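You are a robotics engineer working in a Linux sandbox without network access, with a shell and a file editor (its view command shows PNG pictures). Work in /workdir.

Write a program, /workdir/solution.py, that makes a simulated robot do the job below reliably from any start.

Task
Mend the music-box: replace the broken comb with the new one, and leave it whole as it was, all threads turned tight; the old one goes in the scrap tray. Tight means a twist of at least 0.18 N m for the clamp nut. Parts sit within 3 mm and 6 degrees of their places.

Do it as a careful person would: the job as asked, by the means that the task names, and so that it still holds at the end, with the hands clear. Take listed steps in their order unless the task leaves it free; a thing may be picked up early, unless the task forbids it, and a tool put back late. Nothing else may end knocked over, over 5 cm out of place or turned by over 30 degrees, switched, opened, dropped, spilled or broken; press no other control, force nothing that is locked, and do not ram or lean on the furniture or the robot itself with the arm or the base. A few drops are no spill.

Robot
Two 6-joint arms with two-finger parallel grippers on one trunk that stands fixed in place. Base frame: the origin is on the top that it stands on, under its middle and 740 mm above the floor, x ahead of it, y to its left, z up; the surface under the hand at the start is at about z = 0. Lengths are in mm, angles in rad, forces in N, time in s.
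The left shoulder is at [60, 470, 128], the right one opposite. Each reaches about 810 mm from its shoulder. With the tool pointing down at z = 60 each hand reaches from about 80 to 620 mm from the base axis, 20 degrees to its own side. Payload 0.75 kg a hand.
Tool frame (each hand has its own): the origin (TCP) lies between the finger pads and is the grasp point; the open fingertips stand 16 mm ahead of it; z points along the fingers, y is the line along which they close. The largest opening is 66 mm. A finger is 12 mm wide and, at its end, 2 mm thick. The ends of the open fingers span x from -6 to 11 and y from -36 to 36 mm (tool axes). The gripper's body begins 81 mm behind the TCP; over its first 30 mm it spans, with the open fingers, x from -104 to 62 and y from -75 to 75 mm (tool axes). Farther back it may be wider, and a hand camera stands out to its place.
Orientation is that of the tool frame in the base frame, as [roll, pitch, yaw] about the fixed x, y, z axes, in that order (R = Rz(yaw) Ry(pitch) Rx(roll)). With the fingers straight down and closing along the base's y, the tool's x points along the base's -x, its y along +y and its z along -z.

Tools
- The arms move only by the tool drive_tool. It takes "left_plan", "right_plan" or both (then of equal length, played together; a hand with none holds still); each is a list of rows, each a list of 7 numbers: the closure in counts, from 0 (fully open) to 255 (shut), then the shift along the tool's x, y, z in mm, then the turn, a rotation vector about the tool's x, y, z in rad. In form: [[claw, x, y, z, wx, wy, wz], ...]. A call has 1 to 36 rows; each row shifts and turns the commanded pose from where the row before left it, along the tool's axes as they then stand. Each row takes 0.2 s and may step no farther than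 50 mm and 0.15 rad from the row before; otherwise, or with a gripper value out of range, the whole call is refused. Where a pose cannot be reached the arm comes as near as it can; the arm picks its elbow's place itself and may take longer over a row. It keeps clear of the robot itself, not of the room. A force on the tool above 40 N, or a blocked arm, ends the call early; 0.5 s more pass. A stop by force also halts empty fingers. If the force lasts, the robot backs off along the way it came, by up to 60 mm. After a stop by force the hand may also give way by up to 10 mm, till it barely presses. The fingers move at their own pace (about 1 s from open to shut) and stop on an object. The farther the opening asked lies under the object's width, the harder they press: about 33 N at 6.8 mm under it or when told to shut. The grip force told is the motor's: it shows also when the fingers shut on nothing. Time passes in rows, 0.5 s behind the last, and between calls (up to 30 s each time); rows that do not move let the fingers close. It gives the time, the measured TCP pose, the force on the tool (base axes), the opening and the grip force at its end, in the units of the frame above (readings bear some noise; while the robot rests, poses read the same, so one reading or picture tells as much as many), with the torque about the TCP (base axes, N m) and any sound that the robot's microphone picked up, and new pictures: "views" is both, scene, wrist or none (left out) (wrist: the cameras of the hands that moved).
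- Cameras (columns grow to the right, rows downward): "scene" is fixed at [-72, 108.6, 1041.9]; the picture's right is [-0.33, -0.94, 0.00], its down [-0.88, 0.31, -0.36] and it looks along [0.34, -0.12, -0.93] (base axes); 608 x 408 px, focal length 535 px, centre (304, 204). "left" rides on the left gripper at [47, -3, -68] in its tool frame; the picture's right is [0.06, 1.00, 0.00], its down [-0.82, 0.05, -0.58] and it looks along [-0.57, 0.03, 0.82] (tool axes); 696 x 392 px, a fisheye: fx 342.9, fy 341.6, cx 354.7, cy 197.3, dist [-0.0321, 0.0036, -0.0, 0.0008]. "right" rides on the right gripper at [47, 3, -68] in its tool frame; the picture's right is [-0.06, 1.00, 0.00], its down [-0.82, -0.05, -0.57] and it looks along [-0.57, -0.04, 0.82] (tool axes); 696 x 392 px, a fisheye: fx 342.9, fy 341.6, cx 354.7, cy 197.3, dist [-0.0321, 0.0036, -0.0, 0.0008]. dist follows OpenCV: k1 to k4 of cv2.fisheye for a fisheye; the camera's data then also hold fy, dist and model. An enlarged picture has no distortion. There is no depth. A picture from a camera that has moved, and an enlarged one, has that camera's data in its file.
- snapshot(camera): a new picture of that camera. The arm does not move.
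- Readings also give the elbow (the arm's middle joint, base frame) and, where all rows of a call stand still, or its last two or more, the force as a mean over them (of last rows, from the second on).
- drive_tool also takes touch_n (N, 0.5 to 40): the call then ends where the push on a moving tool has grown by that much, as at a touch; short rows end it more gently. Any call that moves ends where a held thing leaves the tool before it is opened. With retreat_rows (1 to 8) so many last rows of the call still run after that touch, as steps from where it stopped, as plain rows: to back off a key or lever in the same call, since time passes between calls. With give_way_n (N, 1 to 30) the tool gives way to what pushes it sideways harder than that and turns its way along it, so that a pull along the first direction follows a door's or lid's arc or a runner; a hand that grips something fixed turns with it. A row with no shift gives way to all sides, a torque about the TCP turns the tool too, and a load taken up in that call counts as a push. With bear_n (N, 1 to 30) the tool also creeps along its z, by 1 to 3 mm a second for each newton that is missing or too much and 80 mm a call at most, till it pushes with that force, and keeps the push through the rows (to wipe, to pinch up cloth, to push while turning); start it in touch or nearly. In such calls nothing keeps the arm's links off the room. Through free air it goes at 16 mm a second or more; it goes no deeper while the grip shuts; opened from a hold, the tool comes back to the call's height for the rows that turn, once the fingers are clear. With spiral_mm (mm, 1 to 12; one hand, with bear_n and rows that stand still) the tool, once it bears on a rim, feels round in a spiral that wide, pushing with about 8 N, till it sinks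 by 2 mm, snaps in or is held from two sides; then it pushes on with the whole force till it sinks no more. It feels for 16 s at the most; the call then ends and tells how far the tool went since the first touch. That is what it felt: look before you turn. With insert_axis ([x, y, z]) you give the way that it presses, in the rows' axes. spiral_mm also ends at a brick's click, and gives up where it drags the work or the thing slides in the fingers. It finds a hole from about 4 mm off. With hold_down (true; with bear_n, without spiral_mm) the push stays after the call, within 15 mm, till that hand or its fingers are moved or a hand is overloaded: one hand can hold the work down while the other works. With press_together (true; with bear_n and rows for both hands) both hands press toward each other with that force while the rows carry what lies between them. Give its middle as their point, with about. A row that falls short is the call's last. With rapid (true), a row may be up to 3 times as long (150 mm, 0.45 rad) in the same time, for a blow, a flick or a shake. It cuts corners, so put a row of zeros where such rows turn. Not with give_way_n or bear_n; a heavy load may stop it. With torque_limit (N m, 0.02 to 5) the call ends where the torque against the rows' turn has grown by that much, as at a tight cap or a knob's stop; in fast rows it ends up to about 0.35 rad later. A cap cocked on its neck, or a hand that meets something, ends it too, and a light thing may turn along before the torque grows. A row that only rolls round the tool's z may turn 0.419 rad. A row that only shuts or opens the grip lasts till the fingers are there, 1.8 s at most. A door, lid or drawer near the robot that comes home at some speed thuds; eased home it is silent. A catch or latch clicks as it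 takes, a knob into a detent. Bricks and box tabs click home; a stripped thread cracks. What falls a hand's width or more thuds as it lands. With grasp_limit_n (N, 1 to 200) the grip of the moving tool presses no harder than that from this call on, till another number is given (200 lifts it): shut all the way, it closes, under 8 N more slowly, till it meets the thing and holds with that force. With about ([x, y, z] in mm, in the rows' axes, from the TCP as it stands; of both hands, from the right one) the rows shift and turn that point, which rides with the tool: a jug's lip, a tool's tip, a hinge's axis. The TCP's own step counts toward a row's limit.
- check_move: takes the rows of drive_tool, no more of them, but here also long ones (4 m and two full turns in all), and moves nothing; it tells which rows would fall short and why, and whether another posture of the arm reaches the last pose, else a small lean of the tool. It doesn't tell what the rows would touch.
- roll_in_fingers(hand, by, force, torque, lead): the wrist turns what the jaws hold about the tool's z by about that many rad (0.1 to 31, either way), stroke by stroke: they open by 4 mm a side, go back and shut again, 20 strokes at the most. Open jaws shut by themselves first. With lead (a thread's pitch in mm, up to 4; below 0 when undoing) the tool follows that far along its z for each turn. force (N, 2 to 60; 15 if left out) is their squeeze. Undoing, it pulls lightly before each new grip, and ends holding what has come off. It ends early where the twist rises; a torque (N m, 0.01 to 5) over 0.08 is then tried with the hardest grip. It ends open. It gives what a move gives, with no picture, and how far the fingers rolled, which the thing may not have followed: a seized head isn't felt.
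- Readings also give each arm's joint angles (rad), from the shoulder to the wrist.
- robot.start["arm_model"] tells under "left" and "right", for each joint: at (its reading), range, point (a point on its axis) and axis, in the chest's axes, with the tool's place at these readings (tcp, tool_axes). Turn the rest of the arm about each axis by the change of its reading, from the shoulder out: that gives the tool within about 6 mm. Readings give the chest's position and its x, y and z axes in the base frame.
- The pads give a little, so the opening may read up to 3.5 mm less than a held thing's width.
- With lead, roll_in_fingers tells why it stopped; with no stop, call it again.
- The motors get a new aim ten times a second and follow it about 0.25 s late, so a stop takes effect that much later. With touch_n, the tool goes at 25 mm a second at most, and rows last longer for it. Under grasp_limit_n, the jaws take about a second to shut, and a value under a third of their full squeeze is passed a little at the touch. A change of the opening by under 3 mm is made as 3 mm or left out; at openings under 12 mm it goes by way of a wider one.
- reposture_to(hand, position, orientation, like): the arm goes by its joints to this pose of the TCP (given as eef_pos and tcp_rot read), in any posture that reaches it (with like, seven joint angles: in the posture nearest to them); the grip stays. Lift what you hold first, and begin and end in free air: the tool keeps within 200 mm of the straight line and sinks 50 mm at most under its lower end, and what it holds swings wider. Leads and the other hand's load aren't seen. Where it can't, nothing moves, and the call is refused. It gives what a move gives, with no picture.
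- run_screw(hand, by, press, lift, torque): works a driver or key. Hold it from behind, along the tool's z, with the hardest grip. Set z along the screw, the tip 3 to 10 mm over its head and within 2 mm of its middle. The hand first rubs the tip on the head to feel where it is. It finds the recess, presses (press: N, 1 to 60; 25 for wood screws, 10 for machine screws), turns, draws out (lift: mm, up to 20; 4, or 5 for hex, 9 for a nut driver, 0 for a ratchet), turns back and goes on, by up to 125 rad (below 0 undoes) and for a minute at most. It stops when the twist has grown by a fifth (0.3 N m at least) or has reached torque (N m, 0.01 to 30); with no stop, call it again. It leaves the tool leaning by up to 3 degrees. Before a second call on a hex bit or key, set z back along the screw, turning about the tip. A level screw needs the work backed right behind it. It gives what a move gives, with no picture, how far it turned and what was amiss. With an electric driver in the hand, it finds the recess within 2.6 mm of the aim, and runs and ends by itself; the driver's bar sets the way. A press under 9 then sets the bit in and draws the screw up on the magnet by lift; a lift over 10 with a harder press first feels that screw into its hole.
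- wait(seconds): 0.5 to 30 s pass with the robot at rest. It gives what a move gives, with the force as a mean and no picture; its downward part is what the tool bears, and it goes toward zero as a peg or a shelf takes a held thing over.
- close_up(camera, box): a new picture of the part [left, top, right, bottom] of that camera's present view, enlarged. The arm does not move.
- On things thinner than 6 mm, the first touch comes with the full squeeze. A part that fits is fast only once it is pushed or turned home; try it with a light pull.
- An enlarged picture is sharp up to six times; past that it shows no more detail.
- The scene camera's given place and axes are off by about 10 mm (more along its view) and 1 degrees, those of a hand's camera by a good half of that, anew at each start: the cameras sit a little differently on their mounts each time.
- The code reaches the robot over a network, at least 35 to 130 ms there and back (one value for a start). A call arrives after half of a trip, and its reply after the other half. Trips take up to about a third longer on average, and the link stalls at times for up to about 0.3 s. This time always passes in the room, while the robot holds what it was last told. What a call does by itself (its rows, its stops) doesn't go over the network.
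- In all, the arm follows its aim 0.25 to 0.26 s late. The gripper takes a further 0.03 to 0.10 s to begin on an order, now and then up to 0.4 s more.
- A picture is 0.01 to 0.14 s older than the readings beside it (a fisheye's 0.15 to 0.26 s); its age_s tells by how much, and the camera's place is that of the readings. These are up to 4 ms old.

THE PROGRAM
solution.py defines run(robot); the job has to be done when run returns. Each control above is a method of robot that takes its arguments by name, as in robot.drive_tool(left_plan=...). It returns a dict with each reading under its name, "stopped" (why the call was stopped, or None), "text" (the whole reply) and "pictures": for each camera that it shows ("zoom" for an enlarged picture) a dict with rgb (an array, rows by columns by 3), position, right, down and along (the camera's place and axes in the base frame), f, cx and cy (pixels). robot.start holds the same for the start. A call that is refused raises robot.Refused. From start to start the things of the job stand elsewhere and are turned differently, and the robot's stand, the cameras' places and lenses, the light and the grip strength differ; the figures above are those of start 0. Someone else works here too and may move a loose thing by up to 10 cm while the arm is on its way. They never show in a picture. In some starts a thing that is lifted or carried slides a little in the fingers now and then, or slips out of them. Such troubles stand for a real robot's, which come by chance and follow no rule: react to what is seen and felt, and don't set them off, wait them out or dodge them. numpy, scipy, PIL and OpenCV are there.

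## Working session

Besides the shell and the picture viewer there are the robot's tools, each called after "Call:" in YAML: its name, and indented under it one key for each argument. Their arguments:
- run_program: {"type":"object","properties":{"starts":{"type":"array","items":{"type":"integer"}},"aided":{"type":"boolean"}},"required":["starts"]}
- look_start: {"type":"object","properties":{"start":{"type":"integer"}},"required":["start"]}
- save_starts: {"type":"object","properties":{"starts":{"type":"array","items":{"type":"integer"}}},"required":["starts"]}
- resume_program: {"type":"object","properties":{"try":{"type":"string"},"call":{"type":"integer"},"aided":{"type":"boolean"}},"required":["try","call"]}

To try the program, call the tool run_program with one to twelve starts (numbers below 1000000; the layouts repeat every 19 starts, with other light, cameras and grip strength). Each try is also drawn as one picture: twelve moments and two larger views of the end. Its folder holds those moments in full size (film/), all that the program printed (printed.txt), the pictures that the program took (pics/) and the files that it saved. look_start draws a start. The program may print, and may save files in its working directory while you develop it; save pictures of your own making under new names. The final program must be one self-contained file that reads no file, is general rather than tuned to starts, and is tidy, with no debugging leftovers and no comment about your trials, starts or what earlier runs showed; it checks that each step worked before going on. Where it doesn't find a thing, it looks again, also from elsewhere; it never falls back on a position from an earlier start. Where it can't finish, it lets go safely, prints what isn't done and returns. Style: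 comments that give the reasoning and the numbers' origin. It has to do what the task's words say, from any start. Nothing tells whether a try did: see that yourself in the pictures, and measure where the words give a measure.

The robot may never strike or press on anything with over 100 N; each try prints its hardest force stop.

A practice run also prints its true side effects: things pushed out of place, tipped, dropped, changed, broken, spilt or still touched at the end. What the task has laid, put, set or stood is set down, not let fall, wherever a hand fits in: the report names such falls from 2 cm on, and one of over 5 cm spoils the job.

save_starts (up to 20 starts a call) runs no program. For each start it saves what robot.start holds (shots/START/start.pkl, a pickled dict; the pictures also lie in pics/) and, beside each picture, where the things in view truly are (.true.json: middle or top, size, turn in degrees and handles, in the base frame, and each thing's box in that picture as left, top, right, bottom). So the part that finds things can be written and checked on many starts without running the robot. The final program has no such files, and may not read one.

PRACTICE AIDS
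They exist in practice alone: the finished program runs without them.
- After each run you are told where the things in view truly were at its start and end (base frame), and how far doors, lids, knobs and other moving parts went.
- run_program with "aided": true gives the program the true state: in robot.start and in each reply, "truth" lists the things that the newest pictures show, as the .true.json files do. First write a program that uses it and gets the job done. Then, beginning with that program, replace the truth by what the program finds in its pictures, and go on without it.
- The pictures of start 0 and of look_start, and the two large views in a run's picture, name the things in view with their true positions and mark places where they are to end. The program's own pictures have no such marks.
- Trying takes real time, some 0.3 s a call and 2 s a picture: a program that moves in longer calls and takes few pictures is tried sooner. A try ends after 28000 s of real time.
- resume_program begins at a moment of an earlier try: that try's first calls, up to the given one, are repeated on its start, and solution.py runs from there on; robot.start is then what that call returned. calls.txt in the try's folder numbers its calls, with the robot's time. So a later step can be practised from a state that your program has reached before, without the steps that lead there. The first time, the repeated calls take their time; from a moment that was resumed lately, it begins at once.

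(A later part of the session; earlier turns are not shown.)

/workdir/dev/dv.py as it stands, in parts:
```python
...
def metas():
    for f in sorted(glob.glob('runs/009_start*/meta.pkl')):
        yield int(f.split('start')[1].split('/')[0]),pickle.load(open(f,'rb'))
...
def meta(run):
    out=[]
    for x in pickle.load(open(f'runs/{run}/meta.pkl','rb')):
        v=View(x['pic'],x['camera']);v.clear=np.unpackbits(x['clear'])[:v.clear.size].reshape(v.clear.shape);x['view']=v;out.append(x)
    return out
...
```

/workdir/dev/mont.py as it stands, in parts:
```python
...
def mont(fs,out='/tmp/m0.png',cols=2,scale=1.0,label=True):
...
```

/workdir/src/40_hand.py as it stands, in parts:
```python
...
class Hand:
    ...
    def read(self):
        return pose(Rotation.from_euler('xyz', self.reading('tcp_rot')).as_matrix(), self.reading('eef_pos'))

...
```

View /workdir/start0/pics/000_scene.png

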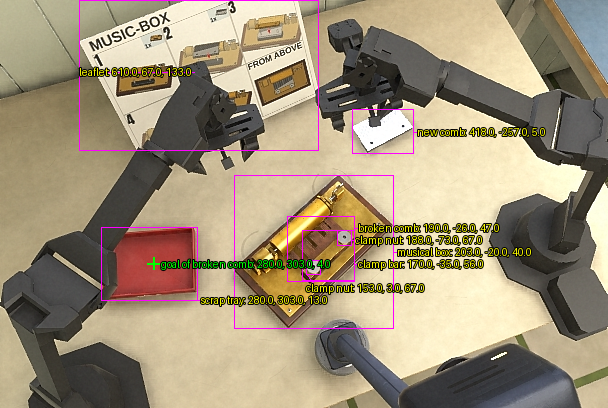

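```bash
cd /workdir && cat dev/ba.py dev/box2.py dev/box1.py dev/box0.py dev/mont.py dev/x5.py dev/x4.py; cat shots/0/pics/*scene*.true.json 2>/dev/null | head -80; ls shots/0 shots/0/pics
```

```text
def bundle(views,vis,D,free,reaches=(3,2,1.5,1.5),doubt=(20,20,20,.06,.06,.06),verbose=True):
    """views: [view,place]; Gauss-Newton over dims 'free' and places"""
    nud=np.diag([.01]*3+[1e-4]*3);nf=len(free)
    for reach in reaches:
        H=np.eye(nf)*.05;g=np.zeros(nf);keep=[];tot=0;good=0;ss=[]
        for item in views:
            v,p=item[:2];eye=v.eye(p);mk,occ=vis(item) if callable(vis) and vis.__code__.co_argcount==1 else vis
            e0=mk(D)(eye);sel=~behind(e0.points,eye,occ)&v.shows(v.seen(p,e0.points));e=e0[sel]
            if len(e)<10:keep.append(None);continue
            at,n=v.trace(p,e);off,fd=v.find_edges(at,n,e.kind,reach)
            Jp=np.stack([((v.seen(p@twist(k),e.points)-at)*n).sum(1)/k.sum() for k in nud],1)
            Jd=[]
            for k in free:
                D1=dict(D);D1[k]+=1e-4;e1=mk(D1)(eye)
                Jd.append(((v.seen(p,e1.points[sel])-at)*n).sum(1)/1e-4 if len(e1)==len(e0) else np.zeros(len(e)))
            Jd=np.array(Jd).T
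            w=fd*e.weight/(1+(off/(.35*reach))**2)**2
            A=Jp.T@(w[:,None]*Jp)+np.diag(np.array(doubt)**-2.)*.5;B=Jp.T@(w[:,None]*Jd);b=Jp.T@(w*off)
            H+=Jd.T@(w[:,None]*Jd)-B.T@np.linalg.solve(A,B);g+=Jd.T@(w*off)-B.T@np.linalg.solve(A,b)
            keep.append((A,B,b));tot+=len(e);good+=(fd&(abs(off)<1)).sum();ss+=list(abs(off[fd]))
        d=np.linalg.solve(H,g)
        for k,x in zip(free,d):D[k]+=x
        for item,k in zip(views,keep):
            if k:item[1]=item[1]@twist(np.linalg.solve(k[0],k[2]-k[1]@d))
        if verbose:print(reach,round(good/tot,3),round(np.median(ss),3),{k:round(float(D[k]),2) for k in free})
    return D
exec(open('dev/dv.py').read())
from scipy.optimize import least_squares
FV,MT=pickle.load(open('dev/fing.pkl','rb'))
def nominal(side):
    s=1 if side=='right' else -1
    return pose(Rotation.from_matrix(np.column_stack([[-.06*s,.9982,0],[-.817,-.049*s,-.5745],[-.5735,-.035*s,.8185]])).as_matrix(),[47,2.8*s,-68.1])
def wrist(s,x):
    tool=pose(x['R'],x['p']);M=nominal(x['side'])@twist(MT[s,x['side']])
    v=View(x['pic'],tool@M)
    for sg in(1,-1):
        u=v.seen(tool,(FV+[0,x['gap']/2,0])*[1,sg,1])
        far=348+sg*400
        v.cover(np.array([u[0],u[1],u[2],u[3],u[4],u[4]+(u[4]-u[3])*2,[far,500],[far,u[0][1]-8],u[0]+[sg*40,-8]]),3)
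    return v,tool
D0=dict(wx=150,wy=80,wz=22,wz0=1,wr=2.5,px=136,py=68,pz0=22,pz=26,sx=128,sy=60,sz=29,sr=1.7,bx=61,by0=-50,by1=-22,nr=13,hr=3.2,nx=42,ny=-36,nz=74,rx=60,ry=11,rz=60,cx=60,cy=-49,cz=42)
def mk(D):
    def model(eye):
        e=outline((-D['wx'],D['wx'],-D['wy'],D['wy'],D['wz0'],D['wz']),eye,LIGHTER,6,rounding=D['wr'])
        e+=outline((-D['px'],D['px'],-D['py'],D['py'],D['pz0'],D['pz']),eye,LESS_YELLOW,6)
        for s in(1,-1):
            e+=ring(s*D['sx'],-D['sy'],D['sz'],D['sr'],LIGHTER,8)
        e+=outline((-D['bx'],D['bx'],D['by0'],D['by1'],D['pz'],42),eye,WARMER,4)
        for s in(1,-1):
            e+=ring(s*D['nx'],D['ny'],D['nz'],D['nr'],WARMER,32)+ring(s*D['nx'],D['ny'],D['nz'],D['hr'],LIGHTER,12)
        e+=outline((-D['rx'],D['rx'],-36-D['ry'],-36+D['ry'],52,D['rz']),eye,LESS_YELLOW,4)
        return e
    return model
OCC=[(-130,126,18,68,27,78),(-59,59,-48.5,19,43,51.5),(-59,59,-46,-26,52,59),(31,53,-47,-25,61,73),(-53,-31,-47,-25,61,73),(-59,59,-48,-24,27,41)]
def vis(D):
    def model(eye):
        e=mk(D)(eye);return e[~behind(e.points,eye,OCC)]
    return model
def search(view,model,guess,reach,step,span=3):
    e=model(view.eye(guess));g=np.arange(-reach,reach+.01,step);out=[]
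    _,n=view.trace(guess,e)
    d=np.array([(x,y,0) for x in g for y in g])
    at=view.seen(guess,e.points[:,None]+d[None])
    sh=view.shows(at);sc=(view.contrast(at,n[:,None],e.kind,span)*sh*e.weight[:,None]).sum(0)/((sh*e.weight[:,None]).sum(0)+20)
    res=[]
    for k in np.argsort(-sc):
        if all(np.linalg.norm(d[k]-r)>2.5*step for r in res):res.append(d[k])
        if len(res)==3:break
    return [guess@shift(*r) for r in res]
if __name__=='__main__':
    import time
    views=[]
    for s,m in metas():
        for x in m:
            if x['tag'] not in('high','nut','nut90','end'):continue
            v,tool=wrist(s,x);g=true_place(x['truth'],'musical box');best=None;t=time.time()
            for dz in(-8,0,8):
              for dy in(-.04,0,.04):
                g2=shift(0,0,dz)@g@flat(0,0,dy)
                for c in search(v,vis(D0),g2,24,1.5,3)[:2]:
                    f=fit(v,vis(D0),g,[20,20,20,.06,.06,.06],(10,6,4,3,2),c)
                    if best is None or f.share>best.share:best=f
            a=inverse(g)@best.place
            print(s,x['side'],x['tag'],round(best.share,2),best.count,a[:3,3],turn_vector(a)*57.3,best.spread*[1,1,1,57.3,57.3,57.3],round(time.time()-t,1),flush=True);views.append([s,x,best.place,best.share])
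    pickle.dump(views,open('/tmp/wviews.pkl','wb'))
exec(open('dev/dv.py').read())
from scipy.optimize import least_squares
D0=dict(wx=150,wy=80,wz=20,wz0=1,wr=2.5,px=136,py=68,pz0=20,pz=24,sx=128,sy=60,sz=27,sr=1.7,bx=62,by0=-50,by1=-22,nr=13,hr=3.2,nx=42,ny=-36)
def mk(D):
    def model(eye):
        e=outline((-D['wx'],D['wx'],-D['wy'],D['wy'],D['wz0'],D['wz']),eye,LIGHTER,6,rounding=D['wr'])
        e+=outline((-D['px'],D['px'],-D['py'],D['py'],D['pz0'],D['pz']),eye,LESS_YELLOW,6)
        for s in(1,-1):
            e+=ring(s*D['sx'],-D['sy'],D['sz'],D['sr'],LIGHTER,8)
        e+=outline((-D['bx'],D['bx'],D['by0'],D['by1'],D['pz'],42),eye,WARMER,4)
        for s in(1,-1):
            e+=ring(s*D['nx'],D['ny'],74,D['nr'],WARMER,32)+ring(s*D['nx'],D['ny'],74,D['hr'],LIGHTER,12)
        return e
    return model
OCC=[(-130,126,18,68,25,78),(-60,60,-49,19,43,52),(-60,60,-47,-25,52,60),(31,53,-47,-25,60,73),(-53,-31,-47,-25,60,73),(-60,60,-48,-24,25,41)]
def vis(D):
    def model(eye):
        e=mk(D)(eye);return e[~behind(e.points,eye,OCC)]
    return model
def search(view,model,guess,reach,step,span=3):
    e=model(view.eye(guess));g=np.arange(-reach,reach+.01,step);out=[]
    _,n=view.trace(guess,e)
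    d=np.array([(x,y,0) for x in g for y in g])
    at=view.seen(guess,e.points[:,None]+d[None])
    sh=view.shows(at);sc=(view.contrast(at,n[:,None],e.kind,span)*sh*e.weight[:,None]).sum(0)/((sh*e.weight[:,None]).sum(0)+20)
    res=[]
    for k in np.argsort(-sc):
        if all(np.linalg.norm(d[k]-r)>2.5*step for r in res):res.append(d[k])
        if len(res)==4:break
    return [guess@shift(*r) for r in res]
if __name__=='__main__':
    views=[]
    for s,(x,y,a) in {7:(241,16,-115),8:(263,-7,-95),17:(247,-10,-89)}.items():
        for k in(1,3):
            v=View(load(f'runs/002_start{s}/pics/00{k}_zoom.png'));g=flat(x,y,math.radians(a))
            best=None
            for dz in(-25,-12,0,12,25):
                g2=shift(*(v.camera[:3,2]*dz))@g
                for c in search(v,vis(D0),g2,30,1.0,4):
                    f=fit(v,vis(D0),g,[20,20,20,.015,.015,.02],(10,6,4,3,2),c)
                    if best is None or f.share>best.share:best=f
            print(s,k,best.share,best.count);views.append([v,best.place,g])
    mont([draw(v,[(vis(D0),p)],1.5) for v,p,g in views],cols=2)
    pickle.dump([(v.picture,p,g) for v,p,g in views],open('/tmp/views.pkl','wb'))
import sys,json;sys.path.insert(0,'dev')
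from vis0 import *
def load(f):
    c=json.load(open(f[:-4]+'.json'));c['rgb']=cv2.imread(f)[...,::-1];return c
if __name__=='__main__':
    # rectified top view of the box at z=22 and side views
    c=load('runs/002_start7/pics/001_zoom.png');B=flat(241,16,np.radians(-115));M=inv(campose(c))@B
    X,Y=np.meshgrid(np.arange(-170,170,.25),np.arange(100,-100,-.25))
    U=project(c,ap(M,np.stack([X,Y,X*0+22],-1))).astype(np.float32)
    im=cv2.remap(c['rgb'][...,::-1].copy(),U[...,0],U[...,1],cv2.INTER_CUBIC)
    for x in range(-160,170,20): cv2.line(im,(int((x+170)*4),0),(int((x+170)*4),12),(255,0,0));cv2.putText(im,str(x),(int((x+170)*4),24),0,.4,(255,0,0))
    for y in range(-80,100,20): cv2.line(im,(0,int((100-y)*4)),(12,int((100-y)*4)),(255,0,0));cv2.putText(im,str(y),(14,int((100-y)*4)),0,.4,(255,0,0))
    c=load('runs/002_start8/pics/001_zoom.png')
    s=cv2.resize(c['rgb'][60:408,20:600,::-1],None,fx=1360/580,fy=1360/580,interpolation=cv2.INTER_CUBIC)
    cv2.imwrite('/tmp/m0.png',np.vstack([im,s]))
import cv2,numpy as np,sys
def mont(fs,out='/tmp/m0.png',cols=2,scale=1.0,label=True):
    ims=[]
    for f in fs:
        im=cv2.imread(f) if isinstance(f,str) else f
        if scale!=1: im=cv2.resize(im,None,fx=scale,fy=scale,interpolation=cv2.INTER_AREA if scale<1 else cv2.INTER_CUBIC)
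        if label and isinstance(f,str):
            cv2.putText(im,f.split('/')[-1][:-4] if '/pics/' not in f else f.split('/')[-3]+'/'+f.split('/')[-1][:-4],(4,14),0,0.45,(255,0,255),1)
        ims.append(im)
    h=max(i.shape[0] for i in ims);w=max(i.shape[1] for i in ims)
    rows=(len(ims)+cols-1)//cols
    M=np.zeros((rows*h,cols*w,3),np.uint8)
    for k,i in enumerate(ims): M[k//cols*h:k//cols*h+i.shape[0],k%cols*w:k%cols*w+i.shape[1]]=i
    cv2.imwrite(out,M)
if __name__=='__main__':
    mont(sys.argv[3:],cols=int(sys.argv[1]),scale=float(sys.argv[2]))
def run(robot):
    robot,st,(L,R),X=begin(robot);box=X['box'];h=R
    at=lambda x,z,a,y=STUD_Y:box@downward([x,y,z],a)
    R.nudge(z=80);R.swing(downward([330,-420,260],math.pi));h=L
    f=h.calibrate();print('cal',f.share)
    m=box_model(nuts=(-1,));h.open_to(38)
    h.swing(at(-42,200,-math.pi/2));h.move(at(-42,135,-math.pi/2));f,d=see_box(h,box,m,True);print('first',f.share,d)
    servo(h,box,m,at(-42,96,-math.pi/2));down_to(h,80.5);say(h,'at nut')
    h.roll(-2.3-h.roll_for(h.read))
    for i in range(9):
        h.open_to(0);p=h.tool[:3,3];h.roll(4.6,rise=.73);print('stroke',p,h.tool[:3,3],h.reading('force'),h.gap)
        if i==8:break
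        h.open_to(33);h.roll(-4.6)
    keep(h,h.look(),'end');tr(h,'nut','box')
    for i in range(5):h.nudge(z=3,step=1.5);say(h,'pull')
    h.nudge(z=15);h.swing(at(-104,105,math.pi));m=box_model(nuts=());f,d=see_box(h,box,m,True);print(f.share,d)
    servo(h,box,m,at(-104,55,math.pi),2,2);h.nudge(z=-16,step=1,touch_n=6);say(h,'down');tr(h,'nut');h.open_to(36);h.nudge(z=60)
    checkpoint('nuts',robot,st,[L,R],box=box)
    h.swing(at(0,100,math.pi));f,d=see_box(h,box,m,True);print(f.share,d);zoom(h,box,[-42,-36,60],70);zoom(h,box,[42,-36,60],50)
    servo(h,box,m,at(0,82,math.pi));down_to(h,69.5);h.open_to(0);say(h,'bar');keep(h,h.look(),'bar');tr(h,'bar')
    for i in range(4):h.nudge(z=6,step=2);say(h,'lift');tr(h,'bar','broken')
    keep(h,h.look(),'bar');h.nudge(z=10);keep(h,h.look(),'bar')
    checkpoint('barup',robot,st,[L,R],box=box)
    h.swing(downward([130,230,105],math.pi/2+.3));h.move(downward([130,230,32],math.pi/2+.3));keep(h,h.look(),'bar');h.nudge(z=-25,step=1,touch_n=6);say(h,'down');tr(h,'bar');h.open_to(36);h.nudge(z=30);keep(h,h.look(),'barfree',truth=things(st));h.nudge(z=70);keep(h,h.look(),'barfree',truth=things(st))
    m=box_model(nuts=(),bar=False)
    h.swing(at(-70,110,math.pi));f,d=see_box(h,box,m,True,'nobar');print(f.share,d);zoom(h,box,[-42,-36,52],70);zoom(h,box,[42,-36,52],50)
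    servo(h,box,m,at(-72,80,math.pi));zoom(h,box,[-52,-36,52],80)
    checkpoint('barparked',robot,st,[L,R],box=box)
def run(robot):
    robot,st,(L,R),X=begin(robot);h=R
    L.swing(downward([300,380,250],math.pi))
    for p in([260,-60,130],[250,-300,130]):
        t=downward(p,math.pi+.8);h.swing(t);b=h.bearing(p);Rb=turn([0,0,-b])
        rng=np.random.default_rng(0)
        def pat(hs,amps,w):
            Jm=h.jacobian();e=h.read;out=[]
            for z,a in zip(hs,amps):
                v=Jm@(np.array(w)*a*1e-3);out.append(pose(turn(v[3:])@e[:3,:3],e[:3,3]+v[:3]+[0,0,z]))
            return h.drive(out+[e],step=50,turn_step=.15)
        alt=lambda a,b,n,rep=1:[x*(-1)**i for i,x in enumerate(np.geomspace(a,b,n)) for _ in range(rep)]
        H=[16,16,13,10,8,6.5,5,4,3,2,1.2,.5]
        for name,hs,amps,w in(('slowdown+tang',H,alt(26,6,12),[.8,0,0,1,0,1.6]),('tang x2',H+[0,0],alt(18,4,7,2),[.8,0,0,1,0,1.8]),('all',[0]*12,alt(26,6,12),[.8,1.3,-1,1,1,1.6]),('all+down',H,alt(26,6,12),[.8,1.3,-1,1,1,1.6])):
            E=[];F=[];G=[];e0=h.read
            for i in range(8):
                pat(hs,amps,w);d=diff(h.read,e0);E.append(np.r_[Rb@d[:3],Rb@d[3:]])
                h.nudge(z=-3,step=1.5);d=diff(h.read,e0);F.append(np.r_[Rb@d[:3],Rb@d[3:]])
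                h.nudge(z=-6,step=1.5);d=diff(h.read,e0);G.append(np.r_[Rb@d[:3],Rb@d[3:]]);h.nudge(z=9)
            for n,A in(('end',E),('-3',F),('-9',G)):A=np.array(A);print(p,name,n,'mean',A.mean(0),'sd',A.std(0))
{"time_s": 0.0, "things": [{"name": "musical box", "centre": [203.0, -20.0, 40.0], "size": [300.0, 160.0, 80.0], "yaw": -65.0, "tilt": 0, "foot_top_z": [0.0, 80.0], "box": [234, 175, 393, 328]}, {"name": "new comb", "centre": [418.0, -257.0, 5.0], "size": [120.0, 68.0, 10.0], "yaw": -79.0, "tilt": 0, "foot_top_z": [0.0, 10.0], "box": [352, 109, 413, 153]}, {"name": "clamp bar", "centre": [170.0, -35.0, 56.0], "size": [120.0, 22.0, 8.0], "yaw": -65.0, "tilt": 0, "foot_top_z": [52.0, 60.0], "box": [302, 230, 354, 280]}, {"name": "clamp nut", "centre": [153.0, 3.0, 67.0], "size": [25.0, 25.0, 14.0], "yaw": -65.0, "tilt": 0, "foot_top_z": [60.0, 74.0], "box": [306, 260, 320, 274]}, {"name": "clamp nut", "centre": [188.0, -73.0, 67.0], "size": [25.0, 25.0, 14.0], "yaw": -65.0, "tilt": 0, "foot_top_z": [60.0, 74.0], "box": [337, 230, 351, 245]}, {"name": "broken comb", "centre": [190.0, -26.0, 47.0], "size": [120.0, 68.0, 10.0], "yaw": -65.0, "tilt": 0, "foot_top_z": [42.0, 52.0], "box": [287, 216, 354, 281]}, {"name": "scrap tray inside", "top": [280.0, 303.0, 4.0], "size": [168.0, 118.0], "yaw": -104.0}, {"name": "scrap tray", "centre": [280.0, 303.0, 13.0], "size": [180.0, 130.0, 25.0], "yaw": -104.0, "tilt": 0, "foot_top_z": [0.0, 25.0], "box": [101, 227, 197, 300]}, {"name": "leaflet", "centre": [610.0, 67.0, 133.0], "size": [420.0, 193.0, 265.0], "yaw": -81.0, "tilt": 0, "foot_top_z": [0.0, 265.0], "box": [79, 0, 318, 150]}]}shots/0:
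pics
start.pkl

shots/0/pics:
000_left.json
000_left.png
000_left.true.json
000_right.json
000_right.png
000_right.true.json
000_scene.json
000_scene.png
000_scene.true.json
```

```bash
cd /workdir && cat > /tmp/a.py <<'E'
exec(open('dev/dv.py').read())
M=meta('014_start8')
for i,x in enumerate(M): print(i,x['tag'],x['side'],x['gap'],x['tool'][:3,3],x.get('share'))
mont([M[i]['pic']['rgb'][...,::-1].copy() for i in (12,13,18,21,22,24,25,26,30,32)],cols=2)
E
python /tmp/a.py; ls runs runs/002_start7/pics runs/001*/pics | head -80
```

```text
0 box left 38.4 [233.1  35.8 140. ] 0.7837837837837838
1 box left 38.4 [231.    37.92  92.48] 0.8622047244094488
2 box left 38.4 [232.13  36.05  94.66] 0.8801498127340824
3 box left 38.4 [230.31  38.85  91.59] 0.8566176470588235
4 box left 38.4 [231.54  37.06  99.81] 0.8812949640287769
5 box left 38.4 [230.06  38.43  98.97] 0.8683274021352313
6 end left 23.9 [230.33  40.33  81.4 ] None
7 box left 23.6 [236.07  96.14 111.5 ] 0.6220095693779905
8 box left 23.6 [238.22  98.72  64.23] 0.6666666666666666
9 box left 23.6 [236.1  101.14  53.4 ] 0.6853146853146853
10 box left 35.6 [227.67  -4.63 107.85] 0.7214285714285714
11 zoom left 35.6 [226.76  -1.25 103.33] None
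12 zoom left 35.6 [226.76  -1.25 103.33] None
13 box left 35.6 [229.15  -6.84  89.93] 0.689922480620155
14 box left 35.6 [226.25  -3.1   77.02] 0.7112676056338029
15 box left 35.6 [224.69  -4.73  85.01] 0.6571428571428571
16 box left 35.6 [228.08  -4.02  81.32] 0.6766917293233082
17 box left 35.6 [227.87  -2.8   77.02] 0.6666666666666666
18 bar left 21.4 [228.04  -5.09  66.91] None
19 bar left 21.4 [227.26  -4.49  79.21] None
20 bar left 21.4 [226.78  -4.5   82.21] None
21 bar left 21.4 [129.74 230.88  34.11] None
22 barfree left 36.3 [128.91 236.5   42.71] None
23 barfree left 36.3 [129.82 238.95 111.81] None
24 nobar left 36.3 [231.56  64.31 115.51] 0.6397058823529411
25 zoom left 36.3 [230.37  56.85 116.28] None
26 zoom left 36.3 [230.37  56.85 116.28] None
27 box left 36.3 [234.15  64.82  83.68] 0.6826923076923077
28 box left 36.3 [234.04  65.62  78.99] 0.7058823529411765
29 box left 36.3 [232.04  68.71  79.83] 0.7454545454545455
30 box left 36.3 [234.2   67.92  83.48] 0.6880733944954128
31 box left 36.3 [232.94  67.62  78.86] 0.7345132743362832
32 zoom left 36.3 [231.83  67.71  81.39] None
runs:
002_start17
002_start7
002_start8
003_start17
004_start17
005_start3
006_start17
007_start5
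008_start3
009_start1
009_start11
009_start12
009_start13
009_start14
009_start18
009_start3
009_start8
010_start8
011_start8
012_start8
013_start3
013_start8
014_start8

runs/002_start7/pics:
000_left.json
000_left.png
000_right.json
000_right.png
000_scene.json
000_scene.png
001_zoom.json
001_zoom.png
002_zoom.json
002_zoom.png
003_zoom.json
003_zoom.png
004_zoom.json
004_zoom.pngls: cannot access 'runs/001*/pics': No such file or directory
```

View /tmp/m0.png

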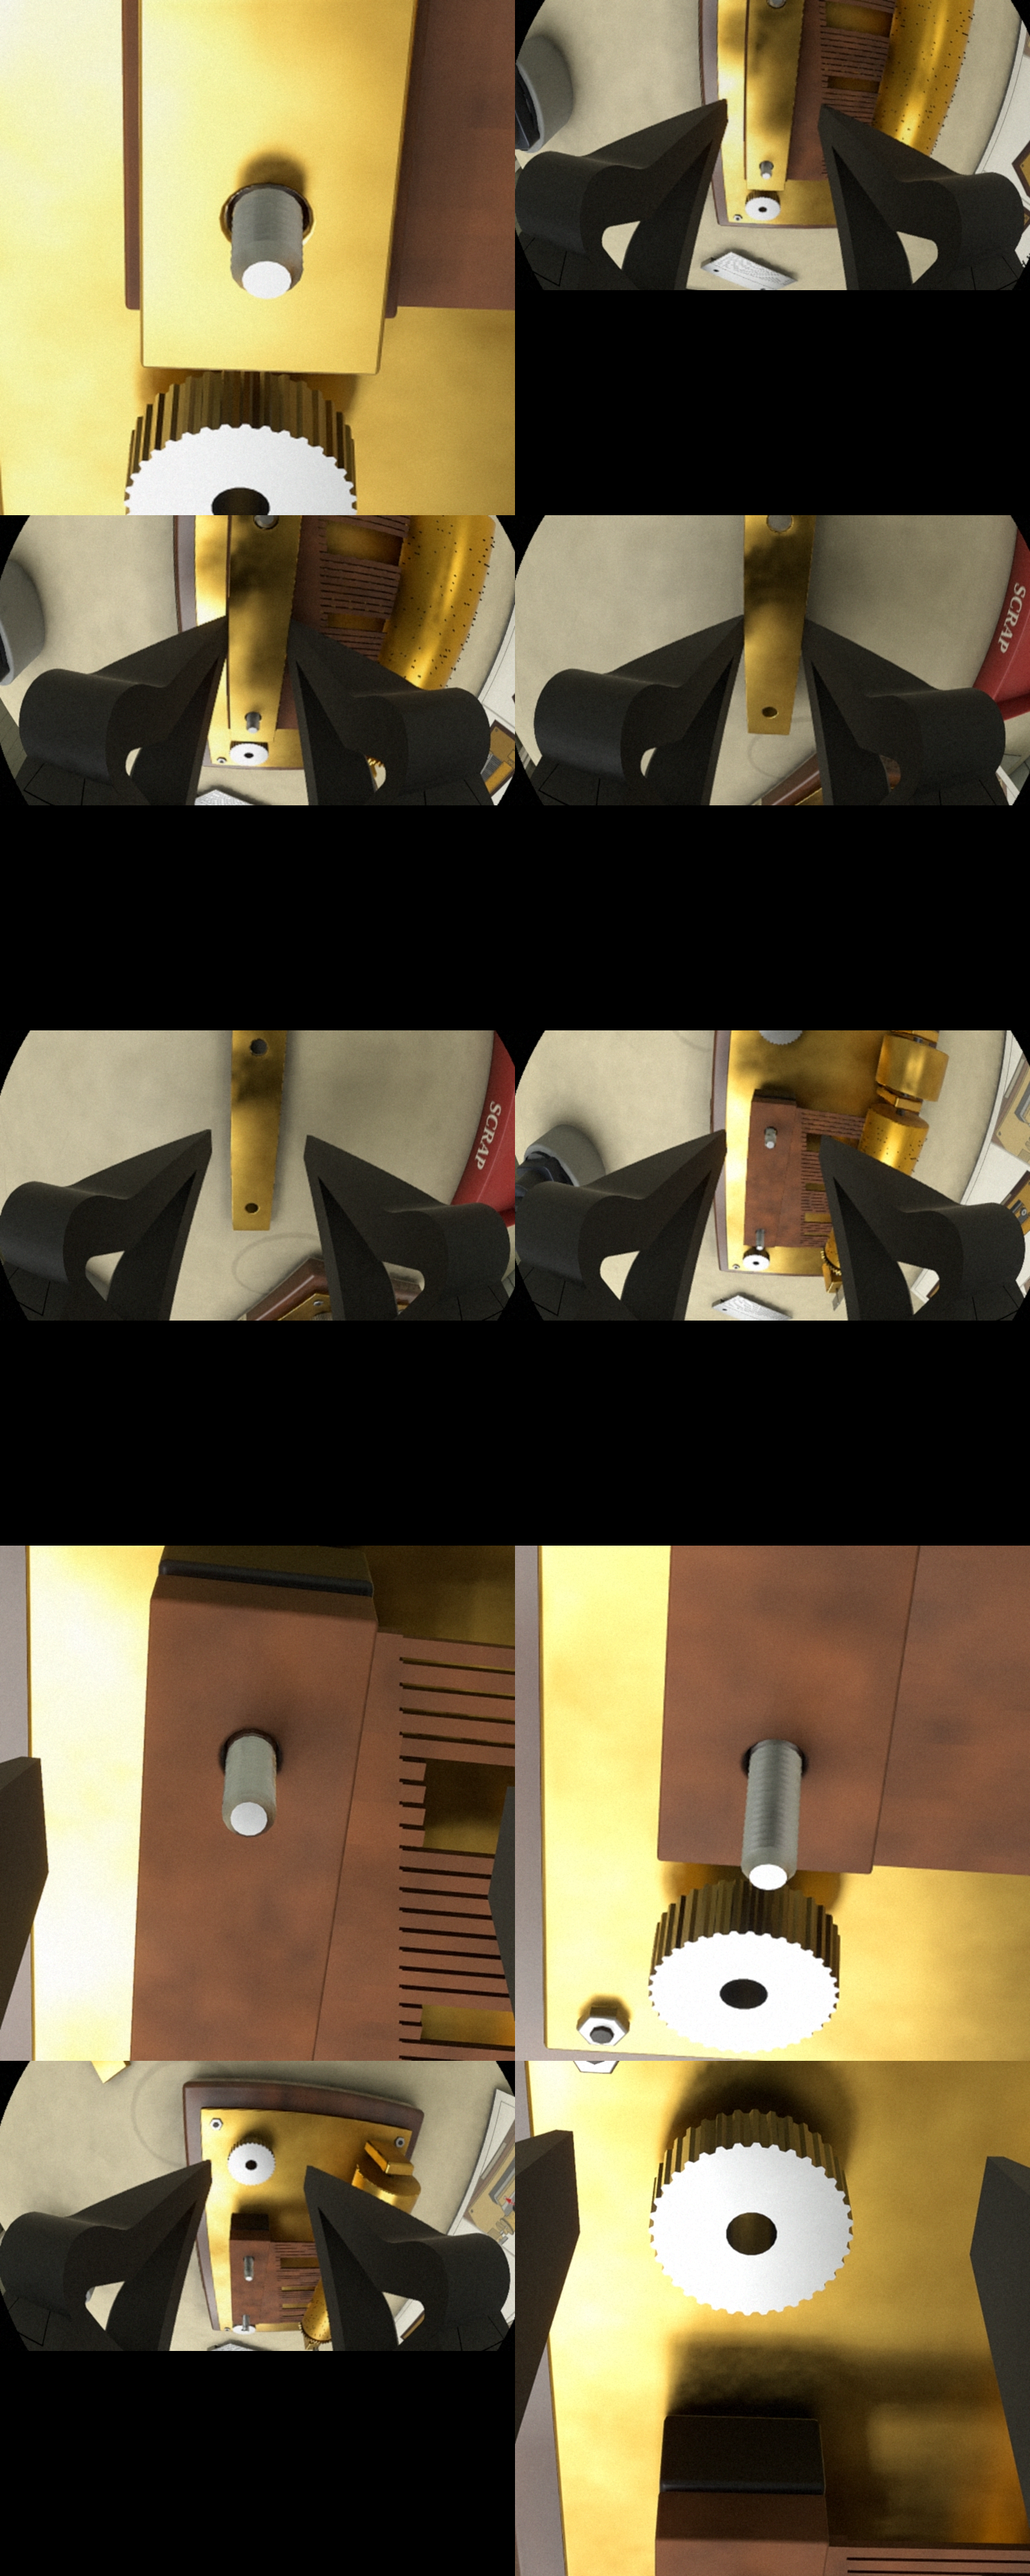

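```bash
cd /workdir && python dev/mont.py 4 0.62 $(for i in $(seq 0 18); do echo shots/$i/pics/000_scene.png; done) && cp /tmp/m0.png /tmp/m1.png && cat > /tmp/a.py <<'E'
exec(open('dev/dv.py').read())
ims=[]
for s,m in metas():
    for x in m:
        if x['tag']=='comb': ims.append(x['pic']['rgb'][...,::-1].copy())
print(len(ims))
mont(ims[:8]+['runs/007_start5/pics/009_right.png','runs/007_start5/pics/010_right.png','runs/002_start7/pics/002_zoom.png','runs/002_start8/pics/002_zoom.png'],cols=3,scale=.8)
E
python /tmp/a.py
```

```text
8
```

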